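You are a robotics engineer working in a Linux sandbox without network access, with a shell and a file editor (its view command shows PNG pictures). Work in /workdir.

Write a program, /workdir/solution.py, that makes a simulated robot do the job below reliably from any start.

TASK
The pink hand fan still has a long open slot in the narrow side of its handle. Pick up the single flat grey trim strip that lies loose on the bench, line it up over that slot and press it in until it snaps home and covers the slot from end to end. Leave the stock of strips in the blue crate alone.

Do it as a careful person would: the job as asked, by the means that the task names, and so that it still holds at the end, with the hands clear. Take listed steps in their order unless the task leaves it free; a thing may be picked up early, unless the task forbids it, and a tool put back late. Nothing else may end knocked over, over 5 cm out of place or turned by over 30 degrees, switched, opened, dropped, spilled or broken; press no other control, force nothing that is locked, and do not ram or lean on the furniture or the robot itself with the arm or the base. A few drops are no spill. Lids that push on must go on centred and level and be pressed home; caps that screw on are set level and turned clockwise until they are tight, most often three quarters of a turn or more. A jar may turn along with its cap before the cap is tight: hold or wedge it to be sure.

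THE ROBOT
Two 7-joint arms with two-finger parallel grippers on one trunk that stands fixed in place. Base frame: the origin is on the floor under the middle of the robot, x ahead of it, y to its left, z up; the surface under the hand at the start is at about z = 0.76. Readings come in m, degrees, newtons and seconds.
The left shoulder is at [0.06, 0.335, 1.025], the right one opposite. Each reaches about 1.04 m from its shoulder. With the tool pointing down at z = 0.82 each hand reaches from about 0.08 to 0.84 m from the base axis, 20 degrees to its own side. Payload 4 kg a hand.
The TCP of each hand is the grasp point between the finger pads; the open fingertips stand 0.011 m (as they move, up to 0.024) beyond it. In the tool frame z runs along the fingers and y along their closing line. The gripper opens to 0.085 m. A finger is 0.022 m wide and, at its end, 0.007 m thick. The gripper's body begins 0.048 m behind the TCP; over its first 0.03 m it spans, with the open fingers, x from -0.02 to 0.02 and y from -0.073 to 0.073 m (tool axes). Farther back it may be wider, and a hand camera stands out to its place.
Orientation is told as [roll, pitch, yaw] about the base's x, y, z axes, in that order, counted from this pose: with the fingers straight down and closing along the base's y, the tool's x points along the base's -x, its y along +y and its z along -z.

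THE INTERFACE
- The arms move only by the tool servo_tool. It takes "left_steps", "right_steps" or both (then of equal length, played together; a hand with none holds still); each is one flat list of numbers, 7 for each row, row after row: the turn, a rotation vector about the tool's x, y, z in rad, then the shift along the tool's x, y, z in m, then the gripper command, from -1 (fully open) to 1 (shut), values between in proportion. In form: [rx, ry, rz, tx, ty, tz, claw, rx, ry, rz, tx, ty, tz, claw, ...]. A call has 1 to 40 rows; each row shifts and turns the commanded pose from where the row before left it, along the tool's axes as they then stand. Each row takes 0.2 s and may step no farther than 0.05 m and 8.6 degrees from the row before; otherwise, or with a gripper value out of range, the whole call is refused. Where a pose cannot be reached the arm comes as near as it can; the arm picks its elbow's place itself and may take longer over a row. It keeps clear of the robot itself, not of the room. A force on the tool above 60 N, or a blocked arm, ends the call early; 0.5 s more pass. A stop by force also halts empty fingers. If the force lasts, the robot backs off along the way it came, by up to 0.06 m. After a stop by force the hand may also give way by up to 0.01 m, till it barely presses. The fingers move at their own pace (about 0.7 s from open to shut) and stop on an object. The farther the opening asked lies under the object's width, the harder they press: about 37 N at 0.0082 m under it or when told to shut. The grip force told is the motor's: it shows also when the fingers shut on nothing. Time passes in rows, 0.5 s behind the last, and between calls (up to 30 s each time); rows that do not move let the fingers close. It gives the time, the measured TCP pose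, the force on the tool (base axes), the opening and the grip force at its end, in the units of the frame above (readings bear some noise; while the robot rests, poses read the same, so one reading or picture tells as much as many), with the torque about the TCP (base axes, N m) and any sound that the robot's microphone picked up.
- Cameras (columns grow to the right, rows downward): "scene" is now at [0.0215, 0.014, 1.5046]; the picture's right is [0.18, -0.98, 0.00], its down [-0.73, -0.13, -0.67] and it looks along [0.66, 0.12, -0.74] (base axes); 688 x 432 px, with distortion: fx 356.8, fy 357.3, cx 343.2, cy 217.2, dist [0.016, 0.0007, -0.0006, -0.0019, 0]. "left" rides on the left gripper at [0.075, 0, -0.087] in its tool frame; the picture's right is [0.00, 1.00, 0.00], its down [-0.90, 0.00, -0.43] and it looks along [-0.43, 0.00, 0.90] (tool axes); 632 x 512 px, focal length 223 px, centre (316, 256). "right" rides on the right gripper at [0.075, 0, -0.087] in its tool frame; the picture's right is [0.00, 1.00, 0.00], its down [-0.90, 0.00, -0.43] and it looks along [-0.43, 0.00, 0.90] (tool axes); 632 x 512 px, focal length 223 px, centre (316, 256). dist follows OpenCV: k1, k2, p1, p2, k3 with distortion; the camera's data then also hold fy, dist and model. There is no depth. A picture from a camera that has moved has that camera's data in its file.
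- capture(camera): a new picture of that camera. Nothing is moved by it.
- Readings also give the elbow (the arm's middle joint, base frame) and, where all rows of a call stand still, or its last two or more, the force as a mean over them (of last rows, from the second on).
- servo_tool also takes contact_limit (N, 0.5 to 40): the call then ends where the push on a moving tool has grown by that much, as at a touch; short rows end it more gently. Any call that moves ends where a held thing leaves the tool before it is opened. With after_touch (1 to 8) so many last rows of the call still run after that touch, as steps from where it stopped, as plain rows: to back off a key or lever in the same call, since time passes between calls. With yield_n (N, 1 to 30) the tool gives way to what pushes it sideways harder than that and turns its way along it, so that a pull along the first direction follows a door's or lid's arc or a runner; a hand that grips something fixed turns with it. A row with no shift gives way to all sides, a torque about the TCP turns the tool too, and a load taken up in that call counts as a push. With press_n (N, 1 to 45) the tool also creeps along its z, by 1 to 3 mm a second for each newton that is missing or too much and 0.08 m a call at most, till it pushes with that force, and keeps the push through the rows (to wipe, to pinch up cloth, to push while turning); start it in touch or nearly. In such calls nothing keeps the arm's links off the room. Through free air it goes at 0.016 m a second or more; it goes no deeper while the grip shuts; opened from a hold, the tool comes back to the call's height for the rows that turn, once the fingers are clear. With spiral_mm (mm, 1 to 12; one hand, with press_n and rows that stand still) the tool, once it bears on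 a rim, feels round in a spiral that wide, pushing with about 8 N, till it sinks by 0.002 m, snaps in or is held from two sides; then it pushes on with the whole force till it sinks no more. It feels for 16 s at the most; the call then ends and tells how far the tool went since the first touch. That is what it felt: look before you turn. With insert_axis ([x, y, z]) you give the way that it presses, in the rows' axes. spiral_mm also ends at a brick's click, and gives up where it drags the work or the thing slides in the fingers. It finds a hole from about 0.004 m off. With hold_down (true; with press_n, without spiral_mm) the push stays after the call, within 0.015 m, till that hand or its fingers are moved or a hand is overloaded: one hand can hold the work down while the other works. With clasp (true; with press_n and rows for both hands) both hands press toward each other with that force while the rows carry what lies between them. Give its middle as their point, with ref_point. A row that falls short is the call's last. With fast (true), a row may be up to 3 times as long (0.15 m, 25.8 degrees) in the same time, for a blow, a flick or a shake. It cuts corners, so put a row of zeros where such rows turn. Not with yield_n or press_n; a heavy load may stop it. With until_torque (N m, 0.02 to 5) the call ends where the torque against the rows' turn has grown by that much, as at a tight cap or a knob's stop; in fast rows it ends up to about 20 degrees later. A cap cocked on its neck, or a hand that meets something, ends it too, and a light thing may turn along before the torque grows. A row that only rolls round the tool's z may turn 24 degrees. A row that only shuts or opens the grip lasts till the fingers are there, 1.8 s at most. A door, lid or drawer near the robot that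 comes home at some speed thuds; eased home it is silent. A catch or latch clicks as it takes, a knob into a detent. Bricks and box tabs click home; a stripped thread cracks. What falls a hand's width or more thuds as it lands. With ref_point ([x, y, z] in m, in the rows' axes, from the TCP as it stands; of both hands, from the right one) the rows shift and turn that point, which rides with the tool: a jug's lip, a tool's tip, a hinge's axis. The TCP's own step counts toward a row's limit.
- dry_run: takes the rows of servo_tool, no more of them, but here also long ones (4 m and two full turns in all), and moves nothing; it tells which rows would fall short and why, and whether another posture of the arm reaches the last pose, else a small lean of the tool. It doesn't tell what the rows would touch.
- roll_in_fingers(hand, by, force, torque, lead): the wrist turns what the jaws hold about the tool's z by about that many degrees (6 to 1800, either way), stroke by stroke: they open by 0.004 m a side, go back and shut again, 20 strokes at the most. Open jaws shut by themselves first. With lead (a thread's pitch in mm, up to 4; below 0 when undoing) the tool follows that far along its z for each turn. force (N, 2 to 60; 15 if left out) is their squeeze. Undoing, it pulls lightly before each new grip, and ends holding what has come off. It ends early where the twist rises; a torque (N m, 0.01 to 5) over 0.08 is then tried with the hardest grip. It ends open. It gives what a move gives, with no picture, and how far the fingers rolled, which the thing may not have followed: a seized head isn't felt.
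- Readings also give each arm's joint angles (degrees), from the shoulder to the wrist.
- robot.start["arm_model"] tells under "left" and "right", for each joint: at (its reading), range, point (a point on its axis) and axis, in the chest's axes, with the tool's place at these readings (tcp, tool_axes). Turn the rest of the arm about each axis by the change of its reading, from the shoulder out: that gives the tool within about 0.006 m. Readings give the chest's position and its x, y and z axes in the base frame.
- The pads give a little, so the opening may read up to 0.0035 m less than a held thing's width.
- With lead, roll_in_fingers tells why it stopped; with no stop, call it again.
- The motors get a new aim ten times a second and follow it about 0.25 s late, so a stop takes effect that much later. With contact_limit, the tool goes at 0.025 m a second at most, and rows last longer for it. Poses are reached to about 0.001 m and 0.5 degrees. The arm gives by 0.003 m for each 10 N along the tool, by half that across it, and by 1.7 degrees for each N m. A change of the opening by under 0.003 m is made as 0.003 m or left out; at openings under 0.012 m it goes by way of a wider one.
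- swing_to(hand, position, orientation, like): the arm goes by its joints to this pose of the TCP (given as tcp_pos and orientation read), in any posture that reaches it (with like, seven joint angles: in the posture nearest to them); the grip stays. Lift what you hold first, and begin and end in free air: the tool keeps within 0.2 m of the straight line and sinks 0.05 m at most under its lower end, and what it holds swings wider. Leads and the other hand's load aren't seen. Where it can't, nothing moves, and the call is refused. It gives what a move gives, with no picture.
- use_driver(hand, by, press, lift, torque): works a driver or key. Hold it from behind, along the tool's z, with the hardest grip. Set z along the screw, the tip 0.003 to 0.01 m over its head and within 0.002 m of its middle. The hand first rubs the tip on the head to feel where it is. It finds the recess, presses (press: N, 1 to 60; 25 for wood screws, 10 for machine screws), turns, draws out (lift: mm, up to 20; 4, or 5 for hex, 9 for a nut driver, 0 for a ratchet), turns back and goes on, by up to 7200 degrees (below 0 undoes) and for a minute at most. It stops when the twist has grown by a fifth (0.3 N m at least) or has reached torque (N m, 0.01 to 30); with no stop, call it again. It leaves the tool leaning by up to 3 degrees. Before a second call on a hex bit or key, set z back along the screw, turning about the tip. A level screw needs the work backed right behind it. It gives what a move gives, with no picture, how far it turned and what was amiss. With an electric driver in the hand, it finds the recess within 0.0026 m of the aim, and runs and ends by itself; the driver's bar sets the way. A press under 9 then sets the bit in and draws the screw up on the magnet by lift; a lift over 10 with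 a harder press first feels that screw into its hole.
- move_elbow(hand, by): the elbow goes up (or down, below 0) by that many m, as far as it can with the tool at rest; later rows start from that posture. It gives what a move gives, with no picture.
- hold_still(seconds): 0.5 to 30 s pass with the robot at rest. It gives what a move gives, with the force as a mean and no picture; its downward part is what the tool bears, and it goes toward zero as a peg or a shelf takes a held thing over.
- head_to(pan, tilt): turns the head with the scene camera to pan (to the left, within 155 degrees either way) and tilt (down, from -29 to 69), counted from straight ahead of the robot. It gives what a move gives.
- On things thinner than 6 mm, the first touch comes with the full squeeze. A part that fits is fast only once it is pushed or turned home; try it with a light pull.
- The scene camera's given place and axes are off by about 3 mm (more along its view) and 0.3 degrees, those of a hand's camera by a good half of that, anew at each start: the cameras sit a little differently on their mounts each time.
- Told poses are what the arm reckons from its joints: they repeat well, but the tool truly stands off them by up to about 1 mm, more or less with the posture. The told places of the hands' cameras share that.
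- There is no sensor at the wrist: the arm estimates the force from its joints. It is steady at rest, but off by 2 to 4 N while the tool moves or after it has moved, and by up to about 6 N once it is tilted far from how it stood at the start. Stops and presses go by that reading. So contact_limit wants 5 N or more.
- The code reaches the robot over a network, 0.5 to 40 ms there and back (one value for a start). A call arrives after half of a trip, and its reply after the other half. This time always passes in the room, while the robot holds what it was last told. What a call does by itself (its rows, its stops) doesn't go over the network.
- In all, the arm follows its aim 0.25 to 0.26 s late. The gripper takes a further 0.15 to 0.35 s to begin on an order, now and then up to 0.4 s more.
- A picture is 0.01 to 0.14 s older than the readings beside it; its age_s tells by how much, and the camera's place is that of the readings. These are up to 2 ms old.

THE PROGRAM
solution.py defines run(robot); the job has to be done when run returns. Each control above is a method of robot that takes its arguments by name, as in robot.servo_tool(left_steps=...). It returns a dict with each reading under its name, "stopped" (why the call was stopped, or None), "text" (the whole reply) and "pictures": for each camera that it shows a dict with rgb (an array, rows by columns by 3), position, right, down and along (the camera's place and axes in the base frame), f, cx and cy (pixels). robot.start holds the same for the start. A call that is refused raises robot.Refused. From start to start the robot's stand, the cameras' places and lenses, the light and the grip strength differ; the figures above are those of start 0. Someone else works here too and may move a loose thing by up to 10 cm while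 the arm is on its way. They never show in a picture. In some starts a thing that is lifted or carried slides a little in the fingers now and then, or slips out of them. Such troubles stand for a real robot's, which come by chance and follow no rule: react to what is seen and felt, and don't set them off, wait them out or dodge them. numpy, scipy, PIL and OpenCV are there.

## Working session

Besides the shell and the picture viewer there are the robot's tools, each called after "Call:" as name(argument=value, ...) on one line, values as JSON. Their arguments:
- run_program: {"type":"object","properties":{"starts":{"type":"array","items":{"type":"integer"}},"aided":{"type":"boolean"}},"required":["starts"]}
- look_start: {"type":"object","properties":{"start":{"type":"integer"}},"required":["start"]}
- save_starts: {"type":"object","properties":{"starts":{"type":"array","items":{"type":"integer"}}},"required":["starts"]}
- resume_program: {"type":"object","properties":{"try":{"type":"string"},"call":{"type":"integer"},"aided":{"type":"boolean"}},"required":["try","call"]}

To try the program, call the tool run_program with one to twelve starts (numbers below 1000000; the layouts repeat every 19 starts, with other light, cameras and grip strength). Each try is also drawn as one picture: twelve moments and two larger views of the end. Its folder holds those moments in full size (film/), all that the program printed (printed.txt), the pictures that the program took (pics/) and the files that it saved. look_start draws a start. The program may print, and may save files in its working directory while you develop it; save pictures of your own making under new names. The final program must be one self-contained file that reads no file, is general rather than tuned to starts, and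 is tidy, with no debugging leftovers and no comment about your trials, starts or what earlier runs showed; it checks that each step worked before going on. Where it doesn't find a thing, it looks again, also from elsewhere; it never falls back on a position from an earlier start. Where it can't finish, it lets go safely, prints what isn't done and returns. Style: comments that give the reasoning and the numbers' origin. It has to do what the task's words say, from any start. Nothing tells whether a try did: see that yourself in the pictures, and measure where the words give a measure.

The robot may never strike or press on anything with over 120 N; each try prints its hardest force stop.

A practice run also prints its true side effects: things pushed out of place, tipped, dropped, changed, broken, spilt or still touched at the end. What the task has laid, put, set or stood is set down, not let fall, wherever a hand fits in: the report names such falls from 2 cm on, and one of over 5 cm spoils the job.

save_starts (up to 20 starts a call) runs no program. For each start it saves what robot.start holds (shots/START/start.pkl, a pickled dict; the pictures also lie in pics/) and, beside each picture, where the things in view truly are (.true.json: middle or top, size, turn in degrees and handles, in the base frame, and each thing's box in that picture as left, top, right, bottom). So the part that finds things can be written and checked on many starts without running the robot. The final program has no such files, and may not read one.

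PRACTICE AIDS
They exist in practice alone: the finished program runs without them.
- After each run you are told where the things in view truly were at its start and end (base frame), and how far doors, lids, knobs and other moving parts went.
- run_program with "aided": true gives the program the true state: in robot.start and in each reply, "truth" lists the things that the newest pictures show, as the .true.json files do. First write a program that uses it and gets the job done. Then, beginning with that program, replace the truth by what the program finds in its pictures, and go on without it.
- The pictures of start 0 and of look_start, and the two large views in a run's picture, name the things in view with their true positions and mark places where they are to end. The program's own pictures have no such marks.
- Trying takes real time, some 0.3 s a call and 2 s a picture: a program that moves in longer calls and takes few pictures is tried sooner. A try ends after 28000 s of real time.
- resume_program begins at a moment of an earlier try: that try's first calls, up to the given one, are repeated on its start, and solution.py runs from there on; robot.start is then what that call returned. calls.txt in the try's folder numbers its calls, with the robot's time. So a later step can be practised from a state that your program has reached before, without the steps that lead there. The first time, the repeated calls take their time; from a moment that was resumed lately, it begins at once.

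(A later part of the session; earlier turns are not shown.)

Call:
run_program(starts=[140090,3,4,6,7,8,9,11,13,14,50083,83086], aided=true)

```text
start 140090: the program ran to its end; ended at 148 s after 88 calls; force stops 0; side effects: none; picture: runs/067_start140090/film.png
truly, at the start (base frame, m): screwless hand fan middle [0.813, -0.079, 0.783], turned -18.0 degrees; trim strip middle [0.72, 0.05, 0.761], turned -90.0 degrees
truly, at the end (base frame, m): screwless hand fan middle [0.807, -0.115, 0.783], turned 3.0 degrees
truly, parts that move: fan head turns from 0 (shut) to 80 (open) degrees: 0 at the start, 0 to 3.3 on the way, 3.3 at the end; fan button slides from 0 (shut) to 1 (open) mm: -0 at the start, -0 to -0 on the way, -0 at the end; driver bit turns from 0 (shut) to 360 (open) degrees: -0 at the start, -0 to -0 on the way, -0 at the end
DROP [ 7.5  0.7  5.8 -0.4  0.7]
Looking again: dropped on purpose
swing 21.0
Done: the strip has snapped home and covers the slot.

start 3: the program ran to its end; ended at 113 s after 70 calls; force stops 0; side effects: none; picture: runs/067_start3/film.png
truly, at the start (base frame, m): screwless hand fan middle [0.813, -0.079, 0.783], turned -18.0 degrees; trim strip middle [0.72, 0.05, 0.761], turned -90.0 degrees; charging cable middle [0.814, -0.17, 0.763]; driver bit middle [0.753, -0.511, 0.777], turned to -0.0 degrees (shut 0.0, open 360.0)
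truly, at the end (base frame, m): screwless hand fan middle [0.813, -0.079, 0.783], turned -18.0 degrees
truly, parts that move: driver bit turns from 0 (shut) to 360 (open) degrees: -0 at the start, -0 to -0 on the way, -0 at the end; fan head turns from 0 (shut) to 80 (open) degrees: 0 at the start, 0 to 0 on the way, 0 at the end; fan button slides from 0 (shut) to 1 (open) mm: -0 at the start, -0 to -0 on the way, -0 at the end
DROP [15.4  0.6  4.4 -0.8  0.8]
Looking again: dropped on purpose
Done: the strip has snapped home and covers the slot.

start 4: the program ran to its end; ended at 174 s after 101 calls; force stops 0; side effects: none; picture: runs/067_start4/film.png
truly, at the start (base frame, m): screwless hand fan middle [0.713, -0.079, 0.783], turned -18.0 degrees; trim strip middle [0.62, 0.05, 0.761], turned -90.0 degrees; charging cable middle [0.714, -0.17, 0.763]
truly, at the end (base frame, m): screwless hand fan middle [0.732, -0.044, 0.783], turned -39.0 degrees; driver bit middle [0.653, -0.511, 0.777], turned to -0.0 degrees (shut 0.0, open 360.0)
truly, parts that move: driver bit turns from 0 (shut) to 360 (open) degrees: -0 at the start, -0 to -0 on the way, -0 at the end; fan head turns from 0 (shut) to 80 (open) degrees: 0 at the start, 0 to 0.2 on the way, 0.2 at the end; fan button slides from 0 (shut) to 1 (open) mm: -0 at the start, -0 to -0 on the way, -0 at the end
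DROP [ 7.5 -1.3  5.1  0.3  1.4]
Looking again: stopped in row 4 (left hand): the held thing left the tool; the commanded pose is now the measured one
DROP [ 2.4 -1.   3.9  1.9  2.7]
Looking again: stopped in row 8 (left hand): the held thing left the tool; the commanded pose is now the measured one
swing -21.0
Done: the strip has snapped home and covers the slot.

start 6: the program ran to its end; ended at 420 s after 214 calls; force stops 0; side effects: fan tipped; fan was pushed out of place; phone was pushed out of place; picture: runs/067_start6/film.png
truly, at the start (base frame, m): screwless hand fan middle [0.813, -0.079, 0.783], turned -18.0 degrees; trim strip middle [0.72, 0.05, 0.761], turned -90.0 degrees; charging cable middle [0.814, -0.17, 0.763]
truly, at the end (base frame, m): screwless hand fan middle [0.814, -0.033, 0.78], turned -8.0 degrees
truly, parts that move: fan head turns from 0 (shut) to 80 (open) degrees: 0 at the start, 0 to 0.1 on the way, 0.1 at the end; fan button slides from 0 (shut) to 1 (open) mm: -0 at the start, -0 to -0 on the way, -0 at the end; driver bit turns from 0 (shut) to 360 (open) degrees: -0 at the start, -0 to -0 on the way, -0 at the end; start lever turns from 0 (shut) to 6 (open) degrees: -0 at the start, -0 to -0 on the way, -0 at the end; fan impeller turns from 0 (shut) to 360 (open) degrees: 0 at the start, -0.1 to 0 on the way, -0.1 at the end
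DROP [10.1  0.3  4.5 -0.   0.4]
Looking again: dropped on purpose
Looking again: the strip is not made out on the slot
rake [-0.03    0.022  -0.0136] [45.3188 32.      0.    ]
Looking again: the strip is no longer where it lay
Looking again: the strip is no longer where it lay
rake [ 0.      0.022  -0.0136] [60.5906 50.      0.    ]
Looking again: the strip is no longer where it lay
Looking again: the strip is no longer where it lay
Looking again: the strip is no longer where it lay
Looking again: the fingers missed the strip
rake [-0.     -0.022  -0.0136] [23.7071 44.      0.    ]
DROP [-5.6  0.6  5.8 -0.1  1. ]
Looking again: stopped in row 10 (right hand): the held thing left the tool; the commanded pose is now the measured one
Not done: the strip is not pressed into the slot, because the fan is nowhere to be seen

start 7: the program ran to its end; ended at 89 s after 49 calls; force stops 0; side effects: none; picture: runs/067_start7/film.png
truly, at the start (base frame, m): screwless hand fan middle [0.713, -0.079, 0.783], turned -18.0 degrees; charging cable middle [0.714, -0.17, 0.763]; red work block middle [0.75, -0.3, 0.775], turned -88.0 degrees; small screwdriver middle [0.791, -0.375, 0.764], turned -78.0 degrees; driver bit middle [0.653, -0.511, 0.777], turned to -0.0 degrees (shut 0.0, open 360.0); trim strip middle [0.62, 0.05, 0.761], turned -90.0 degrees; fan head middle [0.797, -0.106, 0.788], turned to 0.0 degrees (shut 0.0, open 80.0); charging plug middle [0.81, -0.171, 0.765], turned -91.0 degrees
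truly, at the end (base frame, m): screwless hand fan middle [0.713, -0.079, 0.783], turned -18.0 degrees; driver bit middle [0.653, -0.511, 0.777], turned to -0.0 degrees (shut 0.0, open 360.0)
truly, parts that move: driver bit turns from 0 (shut) to 360 (open) degrees: -0 at the start, -0 to -0 on the way, -0 at the end; fan head turns from 0 (shut) to 80 (open) degrees: 0 at the start, 0 to 0 on the way, 0 at the end; fan button slides from 0 (shut) to 1 (open) mm: -0 at the start, -0 to -0 on the way, -0 at the end
DROP [-1.7  2.1  5.  -0.3  0.8]
Looking again: dropped on purpose
Done: the strip has snapped home and covers the slot.

start 8: the program ran to its end; ended at 187 s after 119 calls; force stops 0; side effects: none; picture: runs/067_start8/film.png
truly, at the start (base frame, m): screwless hand fan middle [0.763, -0.079, 0.783], turned -18.0 degrees; trim strip middle [0.67, 0.05, 0.761], turned -90.0 degrees
truly, at the end (base frame, m): screwless hand fan middle [0.763, -0.078, 0.783], turned -18.0 degrees; driver bit middle [0.703, -0.511, 0.777], turned to -0.0 degrees (shut 0.0, open 360.0); small screw middle [0.708, -0.357, 0.761], turned 30.0 degrees
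truly, parts that move: driver bit turns from 0 (shut) to 360 (open) degrees: -0 at the start, -0 to -0 on the way, -0 at the end; fan head turns from 0 (shut) to 80 (open) degrees: 0 at the start, 0 to 0.1 on the way, 0.1 at the end; fan button slides from 0 (shut) to 1 (open) mm: -0 at the start, -0 to -0 on the way, -0 at the end
DROP [-11.8   0.2   4.6   0.9  -0.6]
Looking again: dropped on purpose
DROP [16.  -0.6  4.3  0.5 -0.8]
Looking again: dropped on purpose
Looking again: the strip lies askew on the slot
Looking again: the fingers missed the strip
Done: the strip has snapped home and covers the slot.

start 9: the program ran to its end; ended at 92 s after 50 calls; force stops 0; side effects: none; picture: runs/067_start9/film.png
truly, at the start (base frame, m): screwless hand fan middle [0.813, -0.079, 0.783], turned -18.0 degrees; trim strip middle [0.72, 0.05, 0.761], turned -90.0 degrees; charging cable middle [0.814, -0.17, 0.763]; red work block middle [0.85, -0.3, 0.775], turned -88.0 degrees
truly, at the end (base frame, m): screwless hand fan middle [0.813, -0.079, 0.783], turned -18.0 degrees
truly, parts that move: fan head turns from 0 (shut) to 80 (open) degrees: 0 at the start, 0 to 0 on the way, 0 at the end; fan button slides from 0 (shut) to 1 (open) mm: -0 at the start, -0 to -0 on the way, -0 at the end; driver bit turns from 0 (shut) to 360 (open) degrees: -0 at the start, -0 to -0 on the way, -0 at the end
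DROP [ 1.6  2.8  6.3 -1.3  1. ]
Looking again: dropped on purpose
Done: the strip has snapped home and covers the slot.

start 11: the program ran to its end; ended at 391 s after 217 calls; force stops 0; side effects: none; picture: runs/067_start11/film.png
truly, at the start (base frame, m): screwless hand fan middle [0.763, -0.079, 0.783], turned -18.0 degrees; trim strip middle [0.67, 0.05, 0.761], turned -90.0 degrees; charging cable middle [0.764, -0.17, 0.763]; red work block middle [0.8, -0.3, 0.775], turned -88.0 degrees; driver bit middle [0.703, -0.511, 0.777], turned to -0.0 degrees (shut 0.0, open 360.0); small screwdriver middle [0.841, -0.375, 0.764], turned -78.0 degrees
truly, at the end (base frame, m): screwless hand fan middle [0.758, -0.077, 0.783], turned -20.0 degrees; driver bit middle [0.703, -0.511, 0.777], turned to -0.0 degrees (shut 0.0, open 360.0)
truly, parts that move: driver bit turns from 0 (shut) to 360 (open) degrees: -0 at the start, -0 to -0 on the way, -0 at the end; fan head turns from 0 (shut) to 80 (open) degrees: 0 at the start, 0 to 0 on the way, 0 at the end; fan button slides from 0 (shut) to 1 (open) mm: -0 at the start, -0 to -0 on the way, -0 at the end
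DROP [-3.4  3.3  3.9  2.5 -1. ]
Looking again: stopped in row 8 (left hand): the held thing left the tool; the commanded pose is now the measured one
lay down True [0.57   0.09   0.7698]
Looking again: stopped in row 27 (left hand): the held thing left the tool; the commanded pose is now the measured one
rake [ 0.     -0.022  -0.0145] [-50.7305  32.       0.    ]
lay down True [ 0.55   -0.09    0.7701]
DROP [ 4.8 -0.5  5.9 -0.9 -0.9]
Looking again: stopped in row 13 (right hand): the held thing left the tool; the commanded pose is now the measured one
lay down True [ 0.55   -0.15    0.7699]
Looking again: the strip does not sit right in the fingers
Done: the strip has snapped home and covers the slot.

start 13: the program ran to its end; ended at 150 s after 99 calls; force stops 0; side effects: none; picture: runs/067_start13/film.png
truly, at the start (base frame, m): screwless hand fan middle [0.713, -0.079, 0.783], turned -18.0 degrees; trim strip middle [0.62, 0.05, 0.761], turned -90.0 degrees; charging cable middle [0.714, -0.17, 0.763]
truly, at the end (base frame, m): screwless hand fan middle [0.713, -0.079, 0.783], turned -18.0 degrees; driver bit middle [0.653, -0.511, 0.777], turned to -0.0 degrees (shut 0.0, open 360.0)
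truly, parts that move: driver bit turns from 0 (shut) to 360 (open) degrees: -0 at the start, -0 to -0 on the way, -0 at the end; fan head turns from 0 (shut) to 80 (open) degrees: 0 at the start, 0 to 0 on the way, 0 at the end; fan button slides from 0 (shut) to 1 (open) mm: -0 at the start, -0 to -0 on the way, -0 at the end
DROP [ 5.9  2.5  5.3 -2.4 -0.1]
Looking again: dropped on purpose
DROP [ 6.8 -2.9  5.4  1.6  0.6]
Looking again: dropped on purpose
Done: the strip has snapped home and covers the slot.

start 14: the program ran to its end; ended at 143 s after 90 calls; force stops 0; side effects: none; picture: runs/067_start14/film.png
truly, at the start (base frame, m): screwless hand fan middle [0.763, -0.078, 0.783], turned -18.0 degrees; trim strip middle [0.67, 0.05, 0.761], turned -90.0 degrees; charging cable middle [0.764, -0.17, 0.763]; red work block middle [0.8, -0.3, 0.775], turned -87.0 degrees; small screwdriver middle [0.841, -0.374, 0.764], turned -78.0 degrees
truly, at the end (base frame, m): screwless hand fan middle [0.764, -0.078, 0.783], turned -19.0 degrees; driver bit middle [0.703, -0.511, 0.777], turned to -0.0 degrees (shut 0.0, open 360.0); small screw middle [0.708, -0.357, 0.761], turned 30.0 degrees
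truly, parts that move: driver bit turns from 0 (shut) to 360 (open) degrees: -0 at the start, -0 to -0 on the way, -0 at the end; fan head turns from 0 (shut) to 80 (open) degrees: 0 at the start, 0 to 0 on the way, 0 at the end; fan button slides from 0 (shut) to 1 (open) mm: -0 at the start, -0 to -0 on the way, -0 at the end
DROP [-9.7  0.7  4.1  0.3 -0.5]
Looking again: dropped on purpose
Looking again: the fingers missed the strip
Done: the strip has snapped home and covers the slot.

start 50083: the program ran to its end; ended at 114 s after 72 calls; force stops 0; side effects: none; picture: runs/067_start50083/film.png
truly, at the start (base frame, m): screwless hand fan middle [0.763, -0.079, 0.783], turned -18.0 degrees; trim strip middle [0.67, 0.05, 0.761], turned -90.0 degrees; charging cable middle [0.764, -0.17, 0.763]; red work block middle [0.8, -0.3, 0.775], turned -88.0 degrees; fan head middle [0.847, -0.106, 0.788], turned to 0.0 degrees (shut 0.0, open 80.0); charging plug middle [0.86, -0.171, 0.765], turned -91.0 degrees; driver bit middle [0.703, -0.511, 0.777], turned to -0.0 degrees (shut 0.0, open 360.0)
truly, at the end (base frame, m): screwless hand fan middle [0.763, -0.078, 0.783], turned -18.0 degrees; driver bit middle [0.703, -0.511, 0.777], turned to -0.0 degrees (shut 0.0, open 360.0); small screw middle [0.708, -0.357, 0.761], turned 30.0 degrees
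truly, parts that move: fan head turns from 0 (shut) to 80 (open) degrees: 0 at the start, 0 to 0 on the way, 0 at the end; driver bit turns from 0 (shut) to 360 (open) degrees: -0 at the start, -0 to -0 on the way, -0 at the end; fan button slides from 0 (shut) to 1 (open) mm: -0 at the start, -0 to -0 on the way, -0 at the end
DROP [ 4.4 -0.2  5.1  1.1 -0.7]
Looking again: dropped on purpose
Done: the strip has snapped home and covers the slot.

start 83086: the program ran to its end; ended at 168 s after 93 calls; force stops 0; side effects: none; picture: runs/067_start83086/film.png
truly, at the start (base frame, m): screwless hand fan middle [0.763, -0.078, 0.783], turned -18.0 degrees; trim strip middle [0.67, 0.05, 0.761], turned -90.0 degrees
truly, at the end (base frame, m): screwless hand fan middle [0.764, -0.079, 0.783], turned -18.0 degrees; driver bit middle [0.703, -0.511, 0.777], turned to -0.0 degrees (shut 0.0, open 360.0); small screw middle [0.708, -0.357, 0.761], turned 30.0 degrees
truly, parts that move: driver bit turns from 0 (shut) to 360 (open) degrees: -0 at the start, -0 to -0 on the way, -0 at the end; fan head turns from 0 (shut) to 80 (open) degrees: 0 at the start, 0 to 0 on the way, 0 at the end; fan button slides from 0 (shut) to 1 (open) mm: -0 at the start, -0 to -0 on the way, -0 at the end
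DROP [ 1.3  3.1  6.1  1.2 -1.4]
Looking again: dropped on purpose
Looking again: the strip did not snap in
Looking again: the fingers missed the strip
Done: the strip has snapped home and covers the slot.
```

```bash
cd /workdir && grep -vE "^      J|flat\?|fan\? 0|fit 120|cutout|on fan\?" runs/067_start6/log.txt | sed 's/ picture | TRUE d fan/ fan/' | cut -c1-170 | sed -n 12,110p
```

```text
  stopped: stopped in row 15 (left hand): the force on the tool changed by as much as was asked; the commanded  [0.7201 0.0492 0.7607]
  stopped: stopped in row 5 (left hand): the force on the tool changed by as much as was asked; the commanded p [0.72   0.0493 0.7607]
  pinched 0.0144 16.6 bench 0.7607297559079741
DROP [10.1  0.3  4.5 -0.   0.4]
Looking again: dropped on purpose
  unwind [-34.4   6.7 -24.1  98.5   3.   75.2 109.5] [-32.1   6.8 -20.7  98.5   2.1  75.1 111.1]
 [27] fan [0.813, -0.079, 0.783] -18.0 3 [0.76, 0.806] | TRUE strip [0.811, -0.077, 0.803] -18.0 5 [0.798, 0.808]
    fit 152 grey 0.99 [ 4.28 -0.62 -0.69  2.17 -0.    0.   -0.05]
 [29] fan [0.813, -0.079, 0.783] -18.0 3 [0.76, 0.806] | TRUE strip [0.811, -0.077, 0.803] -18.0 5 [0.798, 0.808]
    fit 132 grey 0.3 [ 3.02  0.98 -0.83 -5.22  0.01 -0.03  0.23]
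    fit 132 bluish 0.95 [-1.9   0.14  0.64 -0.3   0.07  0.01 -0.06]
found on the fan [ 0.8119 -0.0782  0.8019] [-18.1123   3.2648  -0.0946] slot [ 0.8037 -0.0759  0.7988] [-17.8217   3.1928  -0.1212]
 [33] fan [0.813, -0.079, 0.783] -18.0 3 [0.76, 0.806] | TRUE strip [0.811, -0.077, 0.803] -18.0 5 [0.798, 0.808]
    fit 152 grey 0.99 [ 0.32  0.15  0.33  0.02  0.05 -0.   -0.24]
    fit 132 bluish 0.94 [-1.9   0.03 -1.33 -0.11  0.04  0.01  0.19]
  covers (array([8.64, 0.23, 0.67]), array([-0.11,  0.04,  0.01]))
hold left [-0. 38. -0.]
 [36] fan [0.813, -0.079, 0.783] -18.0 3 [0.76, 0.806] | TRUE strip [0.811, -0.077, 0.803] -18.0 5 [0.798, 0.808]
    fit 132 bluish 0.89 [-0.37  0.07 -0.76 -0.01  0.    0.02  0.15]
 [39] fan [0.813, -0.079, 0.783] -18.0 3 [0.76, 0.806] | TRUE strip [0.811, -0.077, 0.803] -18.0 5 [0.798, 0.808]
    fit 132 bluish 0.99 [-1.08  0.01 -0.37  0.   -0.03  0.01  0.11]
    ring 0.117
  landed [ 0.26  0.38 -0.32] 0.3
  landed [-0.6  -0.75  0.6 ] 0.3
  landed [-0.04  0.43 -0.23] -0.1
  pinched 0.0144 17.9 bench 0.7607297559079741
 [46] fan [0.813, -0.078, 0.783] -18.0 3 [0.76, 0.806] | TRUE strip [0.811, -0.078, 0.813] -18.0 5 [0.808, 0.818]
    fit 132 tint 0.4 [-0.33 -0.37  0.   -0.41 -0.   -0.   -0.04]
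  check_face
    ring 0.107
  landed [ 0.17 -0.83  0.02] 0.3
  landed [ 0.02  0.76 -0.07] -0.2
  landed [-0.01  0.06  0.95] 0.2
  landed [-0.74  0.04 -0.35] 0.2
  landed [ 0.45  0.11 -0.27] 0.2
 [56] fan [0.813, -0.078, 0.783] -18.0 3 [0.76, 0.806] | TRUE strip [0.779, -0.096, 0.789] 56.0 42 [0.76, 0.819]
    fit 152 grey 0.92 [ 0.67 -0.   -0.35  0.01  0.03  0.   -0.21]
  covers False
Looking again: the strip is not made out on the slot
  unwind [-36.6   7.9 -26.1  97.3   3.5  75.7 110.1] [-32.1   6.8 -20.7  98.5   2.1  75.1 111.1]
 [59] fan [0.813, -0.078, 0.783] -18.0 3 [0.76, 0.806] | TRUE strip [0.779, -0.096, 0.789] 56.0 42 [0.76, 0.819]
 [61] fan [0.813, -0.078, 0.783] -18.0 3 [0.76, 0.806] | TRUE strip [0.779, -0.096, 0.789] 56.0 42 [0.76, 0.819]
    fit 132 grey 0.37 [  6.53  -5.91 -11.87   4.13  -0.17   0.04  -1.34]
    fit 132 grey 0.5 [  0.58  -2.6  -13.49   0.44   0.07  -0.02   0.76]
 [63] fan [0.813, -0.078, 0.783] -18.0 3 [0.76, 0.806] | TRUE strip [0.779, -0.096, 0.789] 56.0 42 [0.76, 0.819]
    fit 132 grey 0.39 [-0.54 -0.56  0.71  2.15  0.04  0.01  0.09]
 [65] fan [0.813, -0.078, 0.783] -18.0 3 [0.76, 0.806] | TRUE strip [0.779, -0.096, 0.789] 56.0 42 [0.76, 0.819]
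    fit 132 grey 0.7 [-0.65  1.79  9.82  0.74  0.09  0.01  0.3 ]
  unsettled? [ 0.7847 -0.0959  0.7743] 60 14
found unsettled [ 0.7847 -0.0959  0.7743] [45.3188 -0.      0.    ] slot [ 0.804  -0.0756  0.7988] [-17.9077   3.2024  -0.0475]
rake [-0.03    0.022  -0.0136] [45.3188 32.      0.    ]
  stopped: stopped in row 28 (right hand): the force on the tool changed by as much as was asked; the commanded [ 0.7478 -0.1016  0.7598]
  stopped: stopped in row 5 (right hand): the force on the tool changed by as much as was asked; the commanded  [ 0.7478 -0.1017  0.7598]
  unwind [-50.1   9.2 -43.2  97.3   6.7  76.2 105.4] [-54.    9.9 -47.3  97.6   7.2  75.8 105.5]
 [75] fan [0.813, -0.078, 0.783] -18.0 3 [0.76, 0.806] | TRUE strip [0.807, -0.125, 0.784] 66.0 32 [0.76, 0.808]
 [77] fan [0.813, -0.078, 0.783] -18.0 3 [0.76, 0.806] | TRUE strip [0.807, -0.125, 0.784] 66.0 32 [0.76, 0.808]
    fit 132 grey 0.76 [ 1.27 -2.4  -7.87 -1.78  0.06 -0.04  1.05]
found flat [ 0.8184 -0.1237  0.7541] [54.2164  0.0606 -0.0352] slot [ 0.8012 -0.0752  0.8041] [-17.843    3.2098   0.0203]
hold right [-0. 44.  0.]
 [79] fan [0.813, -0.078, 0.783] -18.0 3 [0.76, 0.806] | TRUE strip [0.807, -0.125, 0.784] 66.0 32 [0.76, 0.808]
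    fit 132 grey 0.66 [  2.17   0.19 -11.92  -1.28   0.09   0.     1.53]
Looking again: the strip is no longer where it lay
  unwind [-72.2  20.9 -78.7  97.5  20.5  78.9  90.3] [-54.    9.9 -47.3  97.6   7.2  75.8 105.5]
  unwound [-53.4  10.  -47.1  97.6   7.5  76.  105.2] 149.4 None
 [83] fan [0.813, -0.078, 0.783] -18.0 3 [0.76, 0.806] | TRUE strip [0.807, -0.125, 0.784] 66.0 32 [0.76, 0.808]
 [85] fan [0.813, -0.078, 0.783] -18.0 3 [0.76, 0.806] | TRUE strip [0.807, -0.125, 0.784] 66.0 32 [0.76, 0.808]
    fit 132 grey 0.77 [ 1.56  0.27 -4.55  1.73  0.08 -0.01  0.98]
found flat [ 0.8125 -0.1197  0.7574] [61.7284  0.078  -0.0076] slot [ 0.8008 -0.0752  0.8036] [-17.8405   3.2075   0.0202]
hold right [-0. 44.  0.]
 [87] fan [0.813, -0.078, 0.783] -18.0 3 [0.76, 0.806] | TRUE strip [0.807, -0.125, 0.784] 66.0 32 [0.76, 0.808]
    fit 132 grey 0.62 [  0.44   0.32 -11.95  -2.36   0.09   0.     1.55]
Looking again: the strip is no longer where it lay
  unwind [-71.2  19.  -76.   97.4  19.   78.2  92.5] [-54.    9.9 -47.3  97.6   7.2  75.8 105.5]
 [90] fan [0.813, -0.078, 0.783] -18.0 3 [0.76, 0.806] | TRUE strip [0.807, -0.125, 0.784] 66.0 32 [0.76, 0.808]
 [92] fan [0.813, -0.078, 0.783] -18.0 3 [0.76, 0.806] | TRUE strip [0.807, -0.125, 0.784] 66.0 32 [0.76, 0.808]
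    fit 132 grey 0.73 [ 2.22  1.75 11.46  1.54  0.13  0.01  0.62]
    fit 132 grey 0.36 [-12.51   6.77  19.85   0.39   0.16   0.03  -0.65]
 [94] fan [0.813, -0.078, 0.783] -18.0 3 [0.76, 0.806] | TRUE strip [0.807, -0.125, 0.784] 66.0 32 [0.76, 0.808]
    fit 132 grey 0.68 [  4.63  -3.92 -11.72  -0.95   0.08  -0.03   1.13]
    fit 132 grey 0.27 [-4.79 -7.72 -7.54  1.47 -0.05  0.04 -0.8 ]
 [96] fan [0.813, -0.078, 0.783] -18.0 3 [0.76, 0.806] | TRUE strip [0.807, -0.125, 0.784] 66.0 32 [0.76, 0.808]
    fit 132 grey 0.77 [  4.5    0.81 -16.82   0.76  -0.06   0.     1.02]
    fit 132 grey 0.38 [ 8.13  3.   17.07 -1.92 -0.13  0.02 -0.08]
    fit 132 grey 0.59 [-6.09  4.05 15.15 -0.27  0.21  0.04 -1.6 ]
  unsettled? [ 0.8106 -0.1207  0.7743] 74 14
found unsettled [ 0.8106 -0.1207  0.7743] [60.5906 -0.      0.    ] slot [ 0.8013 -0.0752  0.8042] [-17.8095   3.2041   0.0185]
rake [ 0.      0.022  -0.0136] [60.5906 50.      0.    ]
  stopped: stopped in row 27 (right hand): the force on the tool changed by as much as was asked; the commanded [ 0.7914 -0.1103  0.7598]
  stopped: stopped in row 6 (right hand): the force on the tool changed by as much as was asked; the commanded  [ 0.7914 -0.1104  0.7599]
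  unwind [-71.9  31.9 -92.5  97.   32.   85.7  75.8] [-54.    9.9 -47.3  97.6   7.2  75.8 105.5]
  unwound [-54.9  10.3 -48.7  97.5   7.8  75.9 104.8] 204.7 None
 [106] fan [0.813, -0.078, 0.783] -18.0 3 [0.76, 0.806] | TRUE strip [0.84, -0.141, 0.761] 24.0 0 [0.76, 0.762]
 [108] fan [0.813, -0.078, 0.783] -18.0 3 [0.76, 0.806] | TRUE strip [0.84, -0.141, 0.761] 24.0 0 [0.76, 0.762]
    fit 132 grey 0.73 [-7.77  1.19  9.19  0.33  0.06  0.01 -0.19]
    fit 132 grey 0.64 [ 2.74 -1.74 -2.77  0.81  0.08  0.04 -1.52]
 [110] fan [0.813, -0.078, 0.783] -18.0 3 [0.76, 0.806] | TRUE strip [0.84, -0.141, 0.761] 24.0 0 [0.76, 0.762]
    fit 132 grey 0.92 [  7.96 -10.9  -24.79   0.11  -0.09  -0.05   0.63]
    fit 132 grey 0.23 [-3.78 -9.48 -9.75  1.05 -0.06  0.   -0.56]
 [112] fan [0.813, -0.078, 0.783] -18.0 3 [0.76, 0.806] | TRUE strip [0.84, -0.141, 0.761] 24.0 0 [0.76, 0.762]
```

```bash
cd /workdir && grep -vE "^      J|flat\?|fan\? 0|fit 120|cutout|on fan\?" runs/067_start140090/log.txt | sed 's/ picture | TRUE d fan/ fan/' | cut -c1-170 | sed -n 14,45p; grep -A1 -B3 check_face runs/067_*/log.txt | grep -E "ring|TRUE|fit" | cut -c1-200
```

```text
  pinched 0.0143 20.7 bench 0.7594297249761603
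DROP [ 7.5  0.7  5.8 -0.4  0.7]
Looking again: dropped on purpose
  unwind [-31.    7.  -19.3  98.1   2.2  75.3 111.1] [-24.8   6.3 -12.7  98.3   1.4  75.5 111.6]
 [27] fan [0.813, -0.079, 0.783] -18.0 3 [0.76, 0.806] | TRUE strip [0.811, -0.075, 0.804] -17.0 3 [0.801, 0.808]
    fit 152 grey 0.96 [ 2.93 -1.46  0.09  2.05  0.02 -0.    0.04]
 [29] fan [0.813, -0.079, 0.783] -18.0 3 [0.76, 0.806] | TRUE strip [0.811, -0.075, 0.804] -17.0 3 [0.801, 0.808]
    fit 132 grey 0.56 [ -6.64  -3.29 -13.17  -0.67   0.14   0.03  -1.43]
    fit 132 grey 0.61 [ 0.34  0.68  6.44 -0.09  0.15  0.03 -1.64]
    fit 132 grey 0.77 [-2.04  1.16 11.36 -1.49 -0.01  0.    1.73]
found flat [ 0.8042 -0.068   0.7734] [162.5091  -0.0108   0.0013] slot [ 0.804  -0.0719  0.8003] [-17.95     3.2188  -0.1151]
hold left None
hold left None
swing 21.0
  unwind [-14.5   5.7  -1.6  98.9   0.3  75.2 112.6] [-24.8   6.3 -12.7  98.3   1.4  75.5 111.6]
 [38] fan [0.808, -0.115, 0.783] 3.0 3 [0.76, 0.806] | TRUE strip [0.804, -0.112, 0.804] 4.0 3 [0.801, 0.808]
    fit 152 grey 0.55 [ 3.47  3.18 -0.57  3.06 -0.01 -0.   -0.27]
 [40] fan [0.808, -0.115, 0.783] 3.0 3 [0.76, 0.806] | TRUE strip [0.804, -0.112, 0.804] 4.0 3 [0.801, 0.808]
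    fit 152 grey 0.98 [ 3.82 -0.31  0.6   2.9  -0.01  0.   -0.02]
 [42] fan [0.808, -0.115, 0.783] 3.0 3 [0.76, 0.806] | TRUE strip [0.804, -0.112, 0.804] 4.0 3 [0.801, 0.808]
    fit 132 grey 0.24 [  3.97 -12.27 -11.03   2.33  -0.12  -0.07   0.33]
    fit 132 grey 0.66 [ 1.12 -3.65  3.38 -1.6   0.05 -0.03  1.29]
    fit 132 grey 0.61 [ 0.77  0.11  4.34  0.33  0.14  0.03 -1.62]
    fit 132 bluish 0.7 [ 0.12  0.35 -1.41  0.72 -0.22 -0.08  1.58]
found on the fan [ 0.8069 -0.1078  0.8021] [ 3.6272  2.9682 -0.2839] slot [ 0.7998 -0.1122  0.8012] [ 2.901   3.1903 -0.16  ]
 [46] fan [0.808, -0.115, 0.783] 3.0 3 [0.76, 0.806] | TRUE strip [0.804, -0.112, 0.804] 4.0 3 [0.801, 0.808]
    fit 152 grey 0.95 [-1.9  -0.47 -0.36  0.28  0.05  0.   -0.19]
    fit 132 bluish 0.89 [-0.29  0.03  0.49  0.56  0.04  0.02  0.15]
  covers (array([7.96, 2.57, 2.49]), array([0.57, 0.04, 0.02]))
hold left [ 0. 38. -0.]
 [49] fan [0.808, -0.115, 0.783] 3.0 3 [0.76, 0.806] | TRUE strip [0.804, -0.112, 0.804] 4.0 3 [0.801, 0.808]
    fit 132 bluish 0.98 [-0.7  -0.74 -0.06  0.63 -0.08  0.01  0.09]
runs/067_start11/log.txt- [191] picture | TRUE d fan [0.757, -0.077, 0.783] -20.0 3 [0.76, 0.806] | TRUE strip [0.752, -0.068, 0.814] -48.0 4 [0.81, 0.818]
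runs/067_start11/log.txt-    fit 132 tint 0.61 [-0.28  1.83 -0.3  -0.56  0.01 -0.   -0.44]
runs/067_start11/log.txt-    ring 0.08
runs/067_start13/log.txt- [45] picture | TRUE d fan [0.713, -0.078, 0.783] -18.0 3 [0.76, 0.806] | TRUE strip [0.707, -0.073, 0.814] -20.0 4 [0.81, 0.818]
runs/067_start13/log.txt-    fit 132 tint 0.66 [-0.79 -0.43  0.74  0.35  0.01 -0.    0.16]
runs/067_start13/log.txt-    ring 0.097
runs/067_start13/log.txt- [73] picture | TRUE d fan [0.713, -0.079, 0.783] -18.0 3 [0.76, 0.806] | TRUE strip [0.706, -0.08, 0.814] -16.0 4 [0.81, 0.818]
runs/067_start13/log.txt-    fit 132 tint 0.59 [ 0.85 -0.22  1.46  0.35  0.   -0.   -0.22]
runs/067_start13/log.txt-    ring 0.096
runs/067_start14/log.txt- [69] picture | TRUE d fan [0.763, -0.078, 0.783] -18.0 3 [0.76, 0.806] | TRUE strip [0.746, -0.071, 0.812] -19.0 2 [0.81, 0.814]
runs/067_start14/log.txt-    fit 132 tint 0.65 [-0.42  1.05 -1.48 -0.69 -0.02 -0.   -0.13]
runs/067_start14/log.txt-    ring 0.032
runs/067_start140090/log.txt- [59] picture | TRUE d fan [0.808, -0.115, 0.783] 3.0 3 [0.76, 0.806] | TRUE strip [0.804, -0.112, 0.815] 3.0 13 [0.809, 0.821]
runs/067_start140090/log.txt-    fit 132 tint 0.58 [ 0.37  1.54  0.5   0.23  0.01  0.   -0.13]
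runs/067_start140090/log.txt-    ring 0.119
runs/067_start3/log.txt- [49] picture | TRUE d fan [0.813, -0.078, 0.783] -18.0 3 [0.76, 0.806] | TRUE strip [0.815, -0.078, 0.815] -18.0 7 [0.808, 0.821]
runs/067_start3/log.txt-    fit 132 tint 0.45 [-0.38  1.18  0.01 -1.12  0.01 -0.    0.21]
runs/067_start3/log.txt-    ring 0.164
runs/067_start50083/log.txt- [48] picture | TRUE d fan [0.763, -0.078, 0.783] -18.0 3 [0.76, 0.806] | TRUE strip [0.756, -0.075, 0.815] -16.0 10 [0.809, 0.822]
runs/067_start50083/log.txt-    fit 132 tint 0.47 [-0.92  1.37  0.02  1.03 -0.   -0.    0.06]
runs/067_start50083/log.txt-    ring 0.057
runs/067_start6/log.txt- [46] picture | TRUE d fan [0.813, -0.078, 0.783] -18.0 3 [0.76, 0.806] | TRUE strip [0.811, -0.078, 0.813] -18.0 5 [0.808, 0.818]
runs/067_start6/log.txt-    fit 132 tint 0.4 [-0.33 -0.37  0.   -0.41 -0.   -0.   -0.04]
runs/067_start6/log.txt-    ring 0.107
runs/067_start8/log.txt- [44] picture | TRUE d fan [0.763, -0.079, 0.783] -18.0 3 [0.76, 0.806] | TRUE strip [0.744, -0.068, 0.813] -17.0 3 [0.809, 0.817]
runs/067_start8/log.txt-    fit 132 tint 0.66 [ 1.08  2.19 -0.83  1.84  0.02  0.   -0.26]
runs/067_start8/log.txt-    ring 0.071
runs/067_start8/log.txt- [68] picture | TRUE d fan [0.763, -0.078, 0.783] -18.0 3 [0.76, 0.806] | TRUE strip [0.769, -0.076, 0.813] -21.0 3 [0.809, 0.817]
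runs/067_start8/log.txt-    fit 132 tint 0.46 [ 0.55  3.82 -0.03 -3.48 -0.   -0.   -0.25]
runs/067_start8/log.txt-    ring 0.097
```

View /workdir/runs/067_start6/film.png

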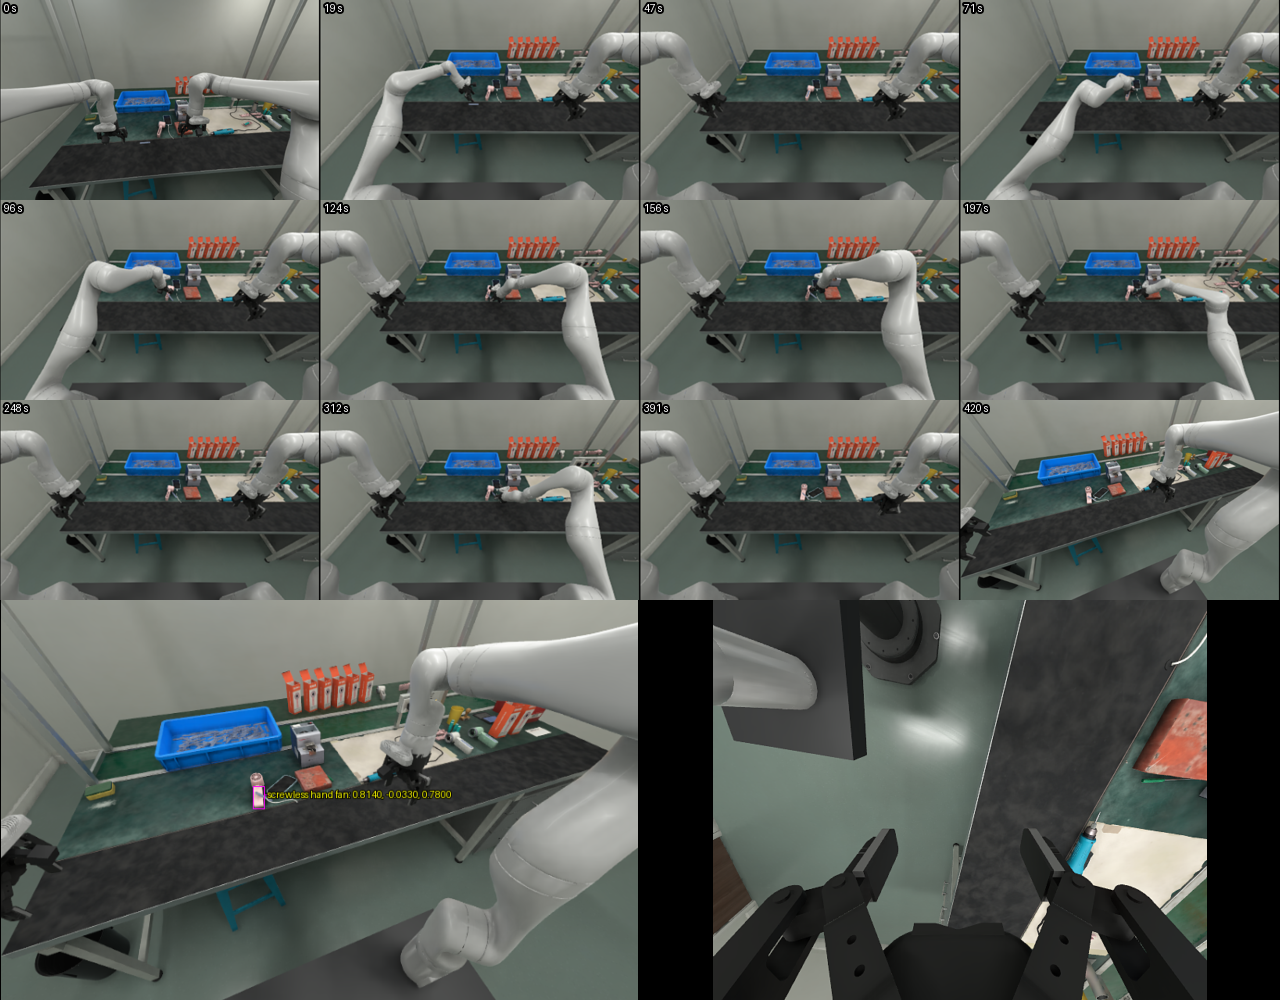

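```bash
cd /workdir && grep -vE "flat\?|fan\? 0|fit 120|cutout|on fan\?" runs/067_start6/log.txt | sed 's/ picture | TRUE d fan/ fan/' | cut -c1-170 | awk '/\[106\]/{p=1} p' | grep -v "^      J" | head -110; ls runs/067_start6/pics | grep png | tr '\n' ' '
```

```text
 [106] fan [0.813, -0.078, 0.783] -18.0 3 [0.76, 0.806] | TRUE strip [0.84, -0.141, 0.761] 24.0 0 [0.76, 0.762]
 [108] fan [0.813, -0.078, 0.783] -18.0 3 [0.76, 0.806] | TRUE strip [0.84, -0.141, 0.761] 24.0 0 [0.76, 0.762]
    fit 132 grey 0.73 [-7.77  1.19  9.19  0.33  0.06  0.01 -0.19]
    fit 132 grey 0.64 [ 2.74 -1.74 -2.77  0.81  0.08  0.04 -1.52]
 [110] fan [0.813, -0.078, 0.783] -18.0 3 [0.76, 0.806] | TRUE strip [0.84, -0.141, 0.761] 24.0 0 [0.76, 0.762]
    fit 132 grey 0.92 [  7.96 -10.9  -24.79   0.11  -0.09  -0.05   0.63]
    fit 132 grey 0.23 [-3.78 -9.48 -9.75  1.05 -0.06  0.   -0.56]
 [112] fan [0.813, -0.078, 0.783] -18.0 3 [0.76, 0.806] | TRUE strip [0.84, -0.141, 0.761] 24.0 0 [0.76, 0.762]
    fit 132 grey 0.92 [ 4.06  0.28 -1.54 -0.06  0.04 -0.01 -0.03]
found flat [ 0.8392 -0.1403  0.7605] [23.9424  0.0435 -0.013 ] slot [ 0.8014 -0.0754  0.8044] [-17.8494   3.2119   0.0222]
hold right [ 0. 38. -0.]
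 [114] fan [0.813, -0.078, 0.783] -18.0 3 [0.76, 0.806] | TRUE strip [0.84, -0.141, 0.761] 24.0 0 [0.76, 0.762]
    fit 132 grey 0.7 [-0.15 -0.08 10.82  0.36  0.01 -0.   -0.49]
    fit 132 grey 0.43 [-5.61 -2.92 -6.94  5.33  0.01  0.06 -1.76]
Looking again: the strip is no longer where it lay
  unwind [-60.7  11.7 -56.7  97.7  10.   75.8 101.9] [-54.    9.9 -47.3  97.6   7.2  75.8 105.5]
 [117] fan [0.813, -0.078, 0.783] -18.0 3 [0.76, 0.806] | TRUE strip [0.84, -0.141, 0.761] 24.0 0 [0.76, 0.762]
 [119] fan [0.813, -0.078, 0.783] -18.0 3 [0.76, 0.806] | TRUE strip [0.84, -0.141, 0.761] 24.0 0 [0.76, 0.762]
    fit 132 grey 0.71 [-4.94  0.32 11.34  0.25  0.04  0.   -0.33]
    fit 132 grey 0.27 [-1.18 -1.01  0.53 -0.53 -0.02  0.01 -0.47]
    fit 132 grey 0.21 [-4.02 -4.57 -8.35 -0.42  0.06 -0.02  0.07]
 [121] fan [0.813, -0.078, 0.783] -18.0 3 [0.76, 0.806] | TRUE strip [0.84, -0.141, 0.761] 24.0 0 [0.76, 0.762]
    fit 132 grey 0.7 [-4.74  4.51 14.43  0.37  0.03  0.01 -0.38]
    fit 132 grey 0.63 [-2.87  3.47 12.85  1.36  0.2   0.04 -1.63]
 [123] fan [0.813, -0.078, 0.783] -18.0 3 [0.76, 0.806] | TRUE strip [0.84, -0.141, 0.761] 24.0 0 [0.76, 0.762]
    fit 132 grey 0.46 [-0.92  1.02  5.17  0.83 -0.04  0.03 -0.86]
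    fit 132 grey 0.93 [ 5.31  0.06  0.96 -0.04  0.02 -0.02 -0.16]
found flat [ 0.839  -0.1416  0.763 ] [23.9601  0.0212 -0.016 ] slot [ 0.8013 -0.0755  0.8039] [-17.8258   3.2086   0.0211]
hold right [-0. 38.  0.]
 [125] fan [0.813, -0.078, 0.783] -18.0 3 [0.76, 0.806] | TRUE strip [0.84, -0.141, 0.761] 24.0 0 [0.76, 0.762]
    fit 132 grey 0.71 [-1.7   0.18 12.37  0.11  0.04 -0.   -0.49]
Looking again: the strip is no longer where it lay
  unwind [-65.5  13.9 -64.6  97.7  13.1  76.7  98.3] [-54.    9.9 -47.3  97.6   7.2  75.8 105.5]
 [128] fan [0.813, -0.078, 0.783] -18.0 3 [0.76, 0.806] | TRUE strip [0.84, -0.141, 0.761] 24.0 0 [0.76, 0.762]
 [130] fan [0.813, -0.078, 0.783] -18.0 3 [0.76, 0.806] | TRUE strip [0.84, -0.141, 0.761] 24.0 0 [0.76, 0.762]
    fit 132 grey 0.73 [-4.98  0.3  13.01  0.2   0.04  0.   -0.37]
    fit 132 grey 0.35 [-1.4  -0.1   0.86 -3.43 -0.02  0.   -0.32]
    fit 132 grey 0.27 [ -1.21  -6.27 -12.6   -0.62   0.11  -0.04   0.25]
 [132] fan [0.813, -0.078, 0.783] -18.0 3 [0.76, 0.806] | TRUE strip [0.84, -0.141, 0.761] 24.0 0 [0.76, 0.762]
    fit 132 grey 0.72 [-5.05  4.06 12.29  0.34  0.04  0.01 -0.32]
    fit 132 grey 0.63 [-3.83  4.14 13.73  1.31  0.21  0.04 -1.59]
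 [134] fan [0.813, -0.078, 0.783] -18.0 3 [0.76, 0.806] | TRUE strip [0.84, -0.141, 0.761] 24.0 0 [0.76, 0.762]
    fit 132 grey 0.43 [-0.72  0.84  5.29  1.07 -0.06  0.01 -0.58]
    fit 132 grey 0.9 [ 3.58  0.01  0.2   0.03  0.03 -0.01 -0.12]
found flat [ 0.8388 -0.1406  0.7622] [24.0306  0.0322 -0.0093] slot [ 0.8014 -0.0752  0.804 ] [-17.8381   3.2079   0.02  ]
hold right [-0. 38. -0.]
 [136] fan [0.813, -0.078, 0.783] -18.0 3 [0.76, 0.806] | TRUE strip [0.84, -0.141, 0.761] 24.0 0 [0.76, 0.762]
    fit 132 grey 0.72 [-2.9   0.06 11.    0.13  0.01 -0.   -0.46]
Looking again: the strip is no longer where it lay
  unwind [-69.5  17.7 -72.4  97.1  17.1  77.9  94.3] [-54.    9.9 -47.3  97.6   7.2  75.8 105.5]
 [139] fan [0.813, -0.078, 0.783] -18.0 3 [0.76, 0.806] | TRUE strip [0.84, -0.141, 0.761] 24.0 0 [0.76, 0.762]
 [141] fan [0.813, -0.078, 0.783] -18.0 3 [0.76, 0.806] | TRUE strip [0.84, -0.141, 0.761] 24.0 0 [0.76, 0.762]
    fit 132 grey 0.71 [-2.86  0.39 12.07  0.2   0.04  0.   -0.34]
    fit 132 grey 0.27 [-1.53 -1.75 -2.25  3.78  0.02  0.   -0.29]
    fit 132 grey 0.27 [ -1.31  -6.63 -12.06  -0.66   0.09  -0.03   0.23]
 [143] fan [0.813, -0.078, 0.783] -18.0 3 [0.76, 0.806] | TRUE strip [0.84, -0.141, 0.761] 24.0 0 [0.76, 0.762]
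    fit 132 grey 0.73 [-3.05  3.81 11.44  0.39  0.04  0.01 -0.29]
    fit 132 grey 0.61 [-0.16 -0.07  1.24  1.62  0.07  0.02 -1.22]
 [145] fan [0.813, -0.078, 0.783] -18.0 3 [0.76, 0.806] | TRUE strip [0.84, -0.141, 0.761] 24.0 0 [0.76, 0.762]
    fit 132 grey 0.5 [ 2.48  3.23 18.6   0.76 -0.14  0.04 -1.05]
    fit 132 grey 0.94 [ 5.43  0.06 -0.4  -0.03  0.01 -0.02 -0.12]
found flat [ 0.8387 -0.1403  0.7616] [23.9686  0.0105 -0.021 ] slot [ 0.8012 -0.0753  0.8043] [-17.794    3.2131   0.0204]
hold right None
hold right [-0. 50.  0.]
flipped [  0.5  51.9 -13.   89.7  26.7 -10.2  -8.7]
  unwind [-72.2  34.  -94.6  97.   33.7  86.7  74.4] [-54.    9.9 -47.3  97.6   7.2  75.8 105.5]
  unwound [-55.3  10.5 -49.1  97.3   7.7  76.3 105. ] 295.3 None
 [150] fan [0.813, -0.078, 0.783] -18.0 3 [0.76, 0.806] | TRUE strip [0.84, -0.141, 0.761] 24.0 0 [0.76, 0.762]
    fit 132 grey 0.9 [ 2.22 -0.19  7.26  0.12  0.14 -0.01 -0.3 ]
 [153] fan [0.813, -0.078, 0.783] -18.0 3 [0.76, 0.806] | TRUE strip [0.84, -0.141, 0.761] 24.0 0 [0.76, 0.762]
    fit 132 grey 0.92 [ 1.09  0.07  1.51  0.03  0.23  0.01 -0.15]
    ring 0.123
  stopped: stopped in row 19 (right hand): the force on the tool changed by as much as was asked; the commanded [ 0.8071 -0.1555  0.7599]
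  stopped: stopped in row 5 (right hand): the force on the tool changed by as much as was asked; the commanded  [ 0.807  -0.1555  0.7599]
  stopped: stopped in row 1 (right hand): the held thing left the tool; the commanded pose is now the measured  [ 0.8073 -0.1556  0.7622]
  pinched 0.01 0.0 bench 0.7599062706723211
Looking again: the fingers missed the strip
  unwind [-52.6   9.3 -45.4  97.9   6.6  75.5 105.7] [-54.    9.9 -47.3  97.6   7.2  75.8 105.5]
 [162] fan [0.813, -0.078, 0.783] -18.0 3 [0.76, 0.806] | TRUE strip [0.84, -0.14, 0.761] 26.0 0 [0.76, 0.762]
 [164] fan [0.813, -0.078, 0.783] -18.0 3 [0.76, 0.806] | TRUE strip [0.84, -0.14, 0.761] 26.0 0 [0.76, 0.762]
    fit 132 grey 0.73 [  2.35  -0.82 -17.37   1.88  -0.04   0.     0.42]
    fit 132 grey 0.31 [-1.5  -0.83 -0.47 -0.22 -0.    0.01 -0.42]
    fit 132 grey 0.22 [-0.02 -4.31 -9.53 -1.93  0.04 -0.01 -0.29]
 [166] fan [0.813, -0.078, 0.783] -18.0 3 [0.76, 0.806] | TRUE strip [0.84, -0.14, 0.761] 26.0 0 [0.76, 0.762]
    fit 132 grey 0.72 [ 1.24 -3.44 -8.91  2.06  0.01 -0.02  0.27]
    fit 132 grey 0.62 [-3.65  4.05 14.12  1.17  0.21  0.03 -1.62]
 [168] fan [0.813, -0.078, 0.783] -18.0 3 [0.76, 0.806] | TRUE strip [0.84, -0.14, 0.761] 26.0 0 [0.76, 0.762]
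    fit 132 grey 0.39 [ 0.37  0.72  5.73  0.5  -0.04  0.03 -0.69]
    fit 132 grey 0.8 [  6.91   6.78 -28.31   1.96  -0.13   0.03   0.48]
    fit 132 grey 0.63 [ 1.82 -5.35 -5.93 -5.8  -0.05  0.01 -0.46]
  unsettled? [ 0.8358 -0.1412  0.7743] 62 10
found unsettled [ 0.8358 -0.1412  0.7743] [-156.2929   -0.        0.    ] slot [ 0.8013 -0.0755  0.8044] [-17.8159   3.2081   0.0192]
rake [-0.     -0.022  -0.0136] [23.7071 44.      0.    ]
  stopped: stopped in row 26 (right hand): the force on the tool changed by as much as was asked; the commanded [ 0.8276 -0.1217  0.7598]
  stopped: stopped in row 6 (right hand): the force on the tool changed by as much as was asked; the commanded  [ 0.8272 -0.1216  0.7598]
  unwind [-67.8  15.2 -68.6  97.7  14.7  76.8  96.2] [-54.    9.9 -47.3  97.6   7.2  75.8 105.5]
 [177] fan [0.814, -0.079, 0.783] -18.0 3 [0.76, 0.806] | TRUE strip [0.849, -0.159, 0.761] 47.0 0 [0.76, 0.762]
 [179] fan [0.814, -0.079, 0.783] -18.0 3 [0.76, 0.806] | TRUE strip [0.849, -0.159, 0.761] 47.0 0 [0.76, 0.762]
    fit 132 grey 0.92 [ 2.81 -0.25 -0.01 -1.1   0.08 -0.01  0.1 ]
found flat [ 0.8479 -0.1593  0.762 ] [46.8977  0.0763 -0.008 ] slot [ 0.8022 -0.076   0.8047] [-17.2853   3.2106   0.058 ]
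hold right [-0. 32.  0.]
 [181] fan [0.814, -0.079, 0.783] -18.0 3 [0.76, 0.806] | TRUE strip [0.849, -0.159, 0.761] 47.0 0 [0.76, 0.762]
    fit 132 grey 0.88 [ 4.19 -0.14  1.51 -1.01  0.07  0.   -0.01]
 [184] fan [0.814, -0.079, 0.783] -18.0 3 [0.76, 0.806] | TRUE strip [0.849, -0.159, 0.761] 47.0 0 [0.76, 0.762]
    fit 132 grey 0.92 [ 4.37 -0.46  0.38 -1.12  0.11 -0.02  0.04]
    ring 0.136
  stopped: stopped in row 18 (right hand): the force on the tool changed by as much as was asked; the commanded [ 0.8469 -0.1607  0.7597]
  stopped: stopped in row 6 (right hand): the force on the tool changed by as much as was asked; the commanded  [ 0.8467 -0.1609  0.7597]
  pinched 0.0144 17.2 bench 0.7597177647852994
DROP [-5.6  0.6  5.8 -0.1  1. ]
000_left.png 000_right.png 000_scene.png 005_scene.png 008_left.png 010_left.png 013_left.png 016_left.png 034_left.png 037_left.png 042_left.png 045_left.png 049_left.png 057_left.png 069_left.png 073_left.png 076_left.png 078_left.png 081_left.png 095_right.png 098_right.png 100_right.png 105_right.png 108_right.png 110_right.png 114_right.png 116_right.png 119_right.png 121_right.png 134_right.png 136_right.png 138_right.png 140_right.png 143_right.png 146_right.png 149_right.png 151_right.png 153_right.png 155_right.png 159_right.png 161_right.png 163_right.png 166_right.png 168_right.png 171_right.png 174_right.png 176_right.png 178_right.png 184_right.png 187_right.png 197_right.png 199_right.png 202_right.png 204_right.png 214_right.png 216_right.png 218_right.png 222_right.png 236_right.png 238_right.png 240_right.png 244_scene.png 248_scene.png 252_scene.png 
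```

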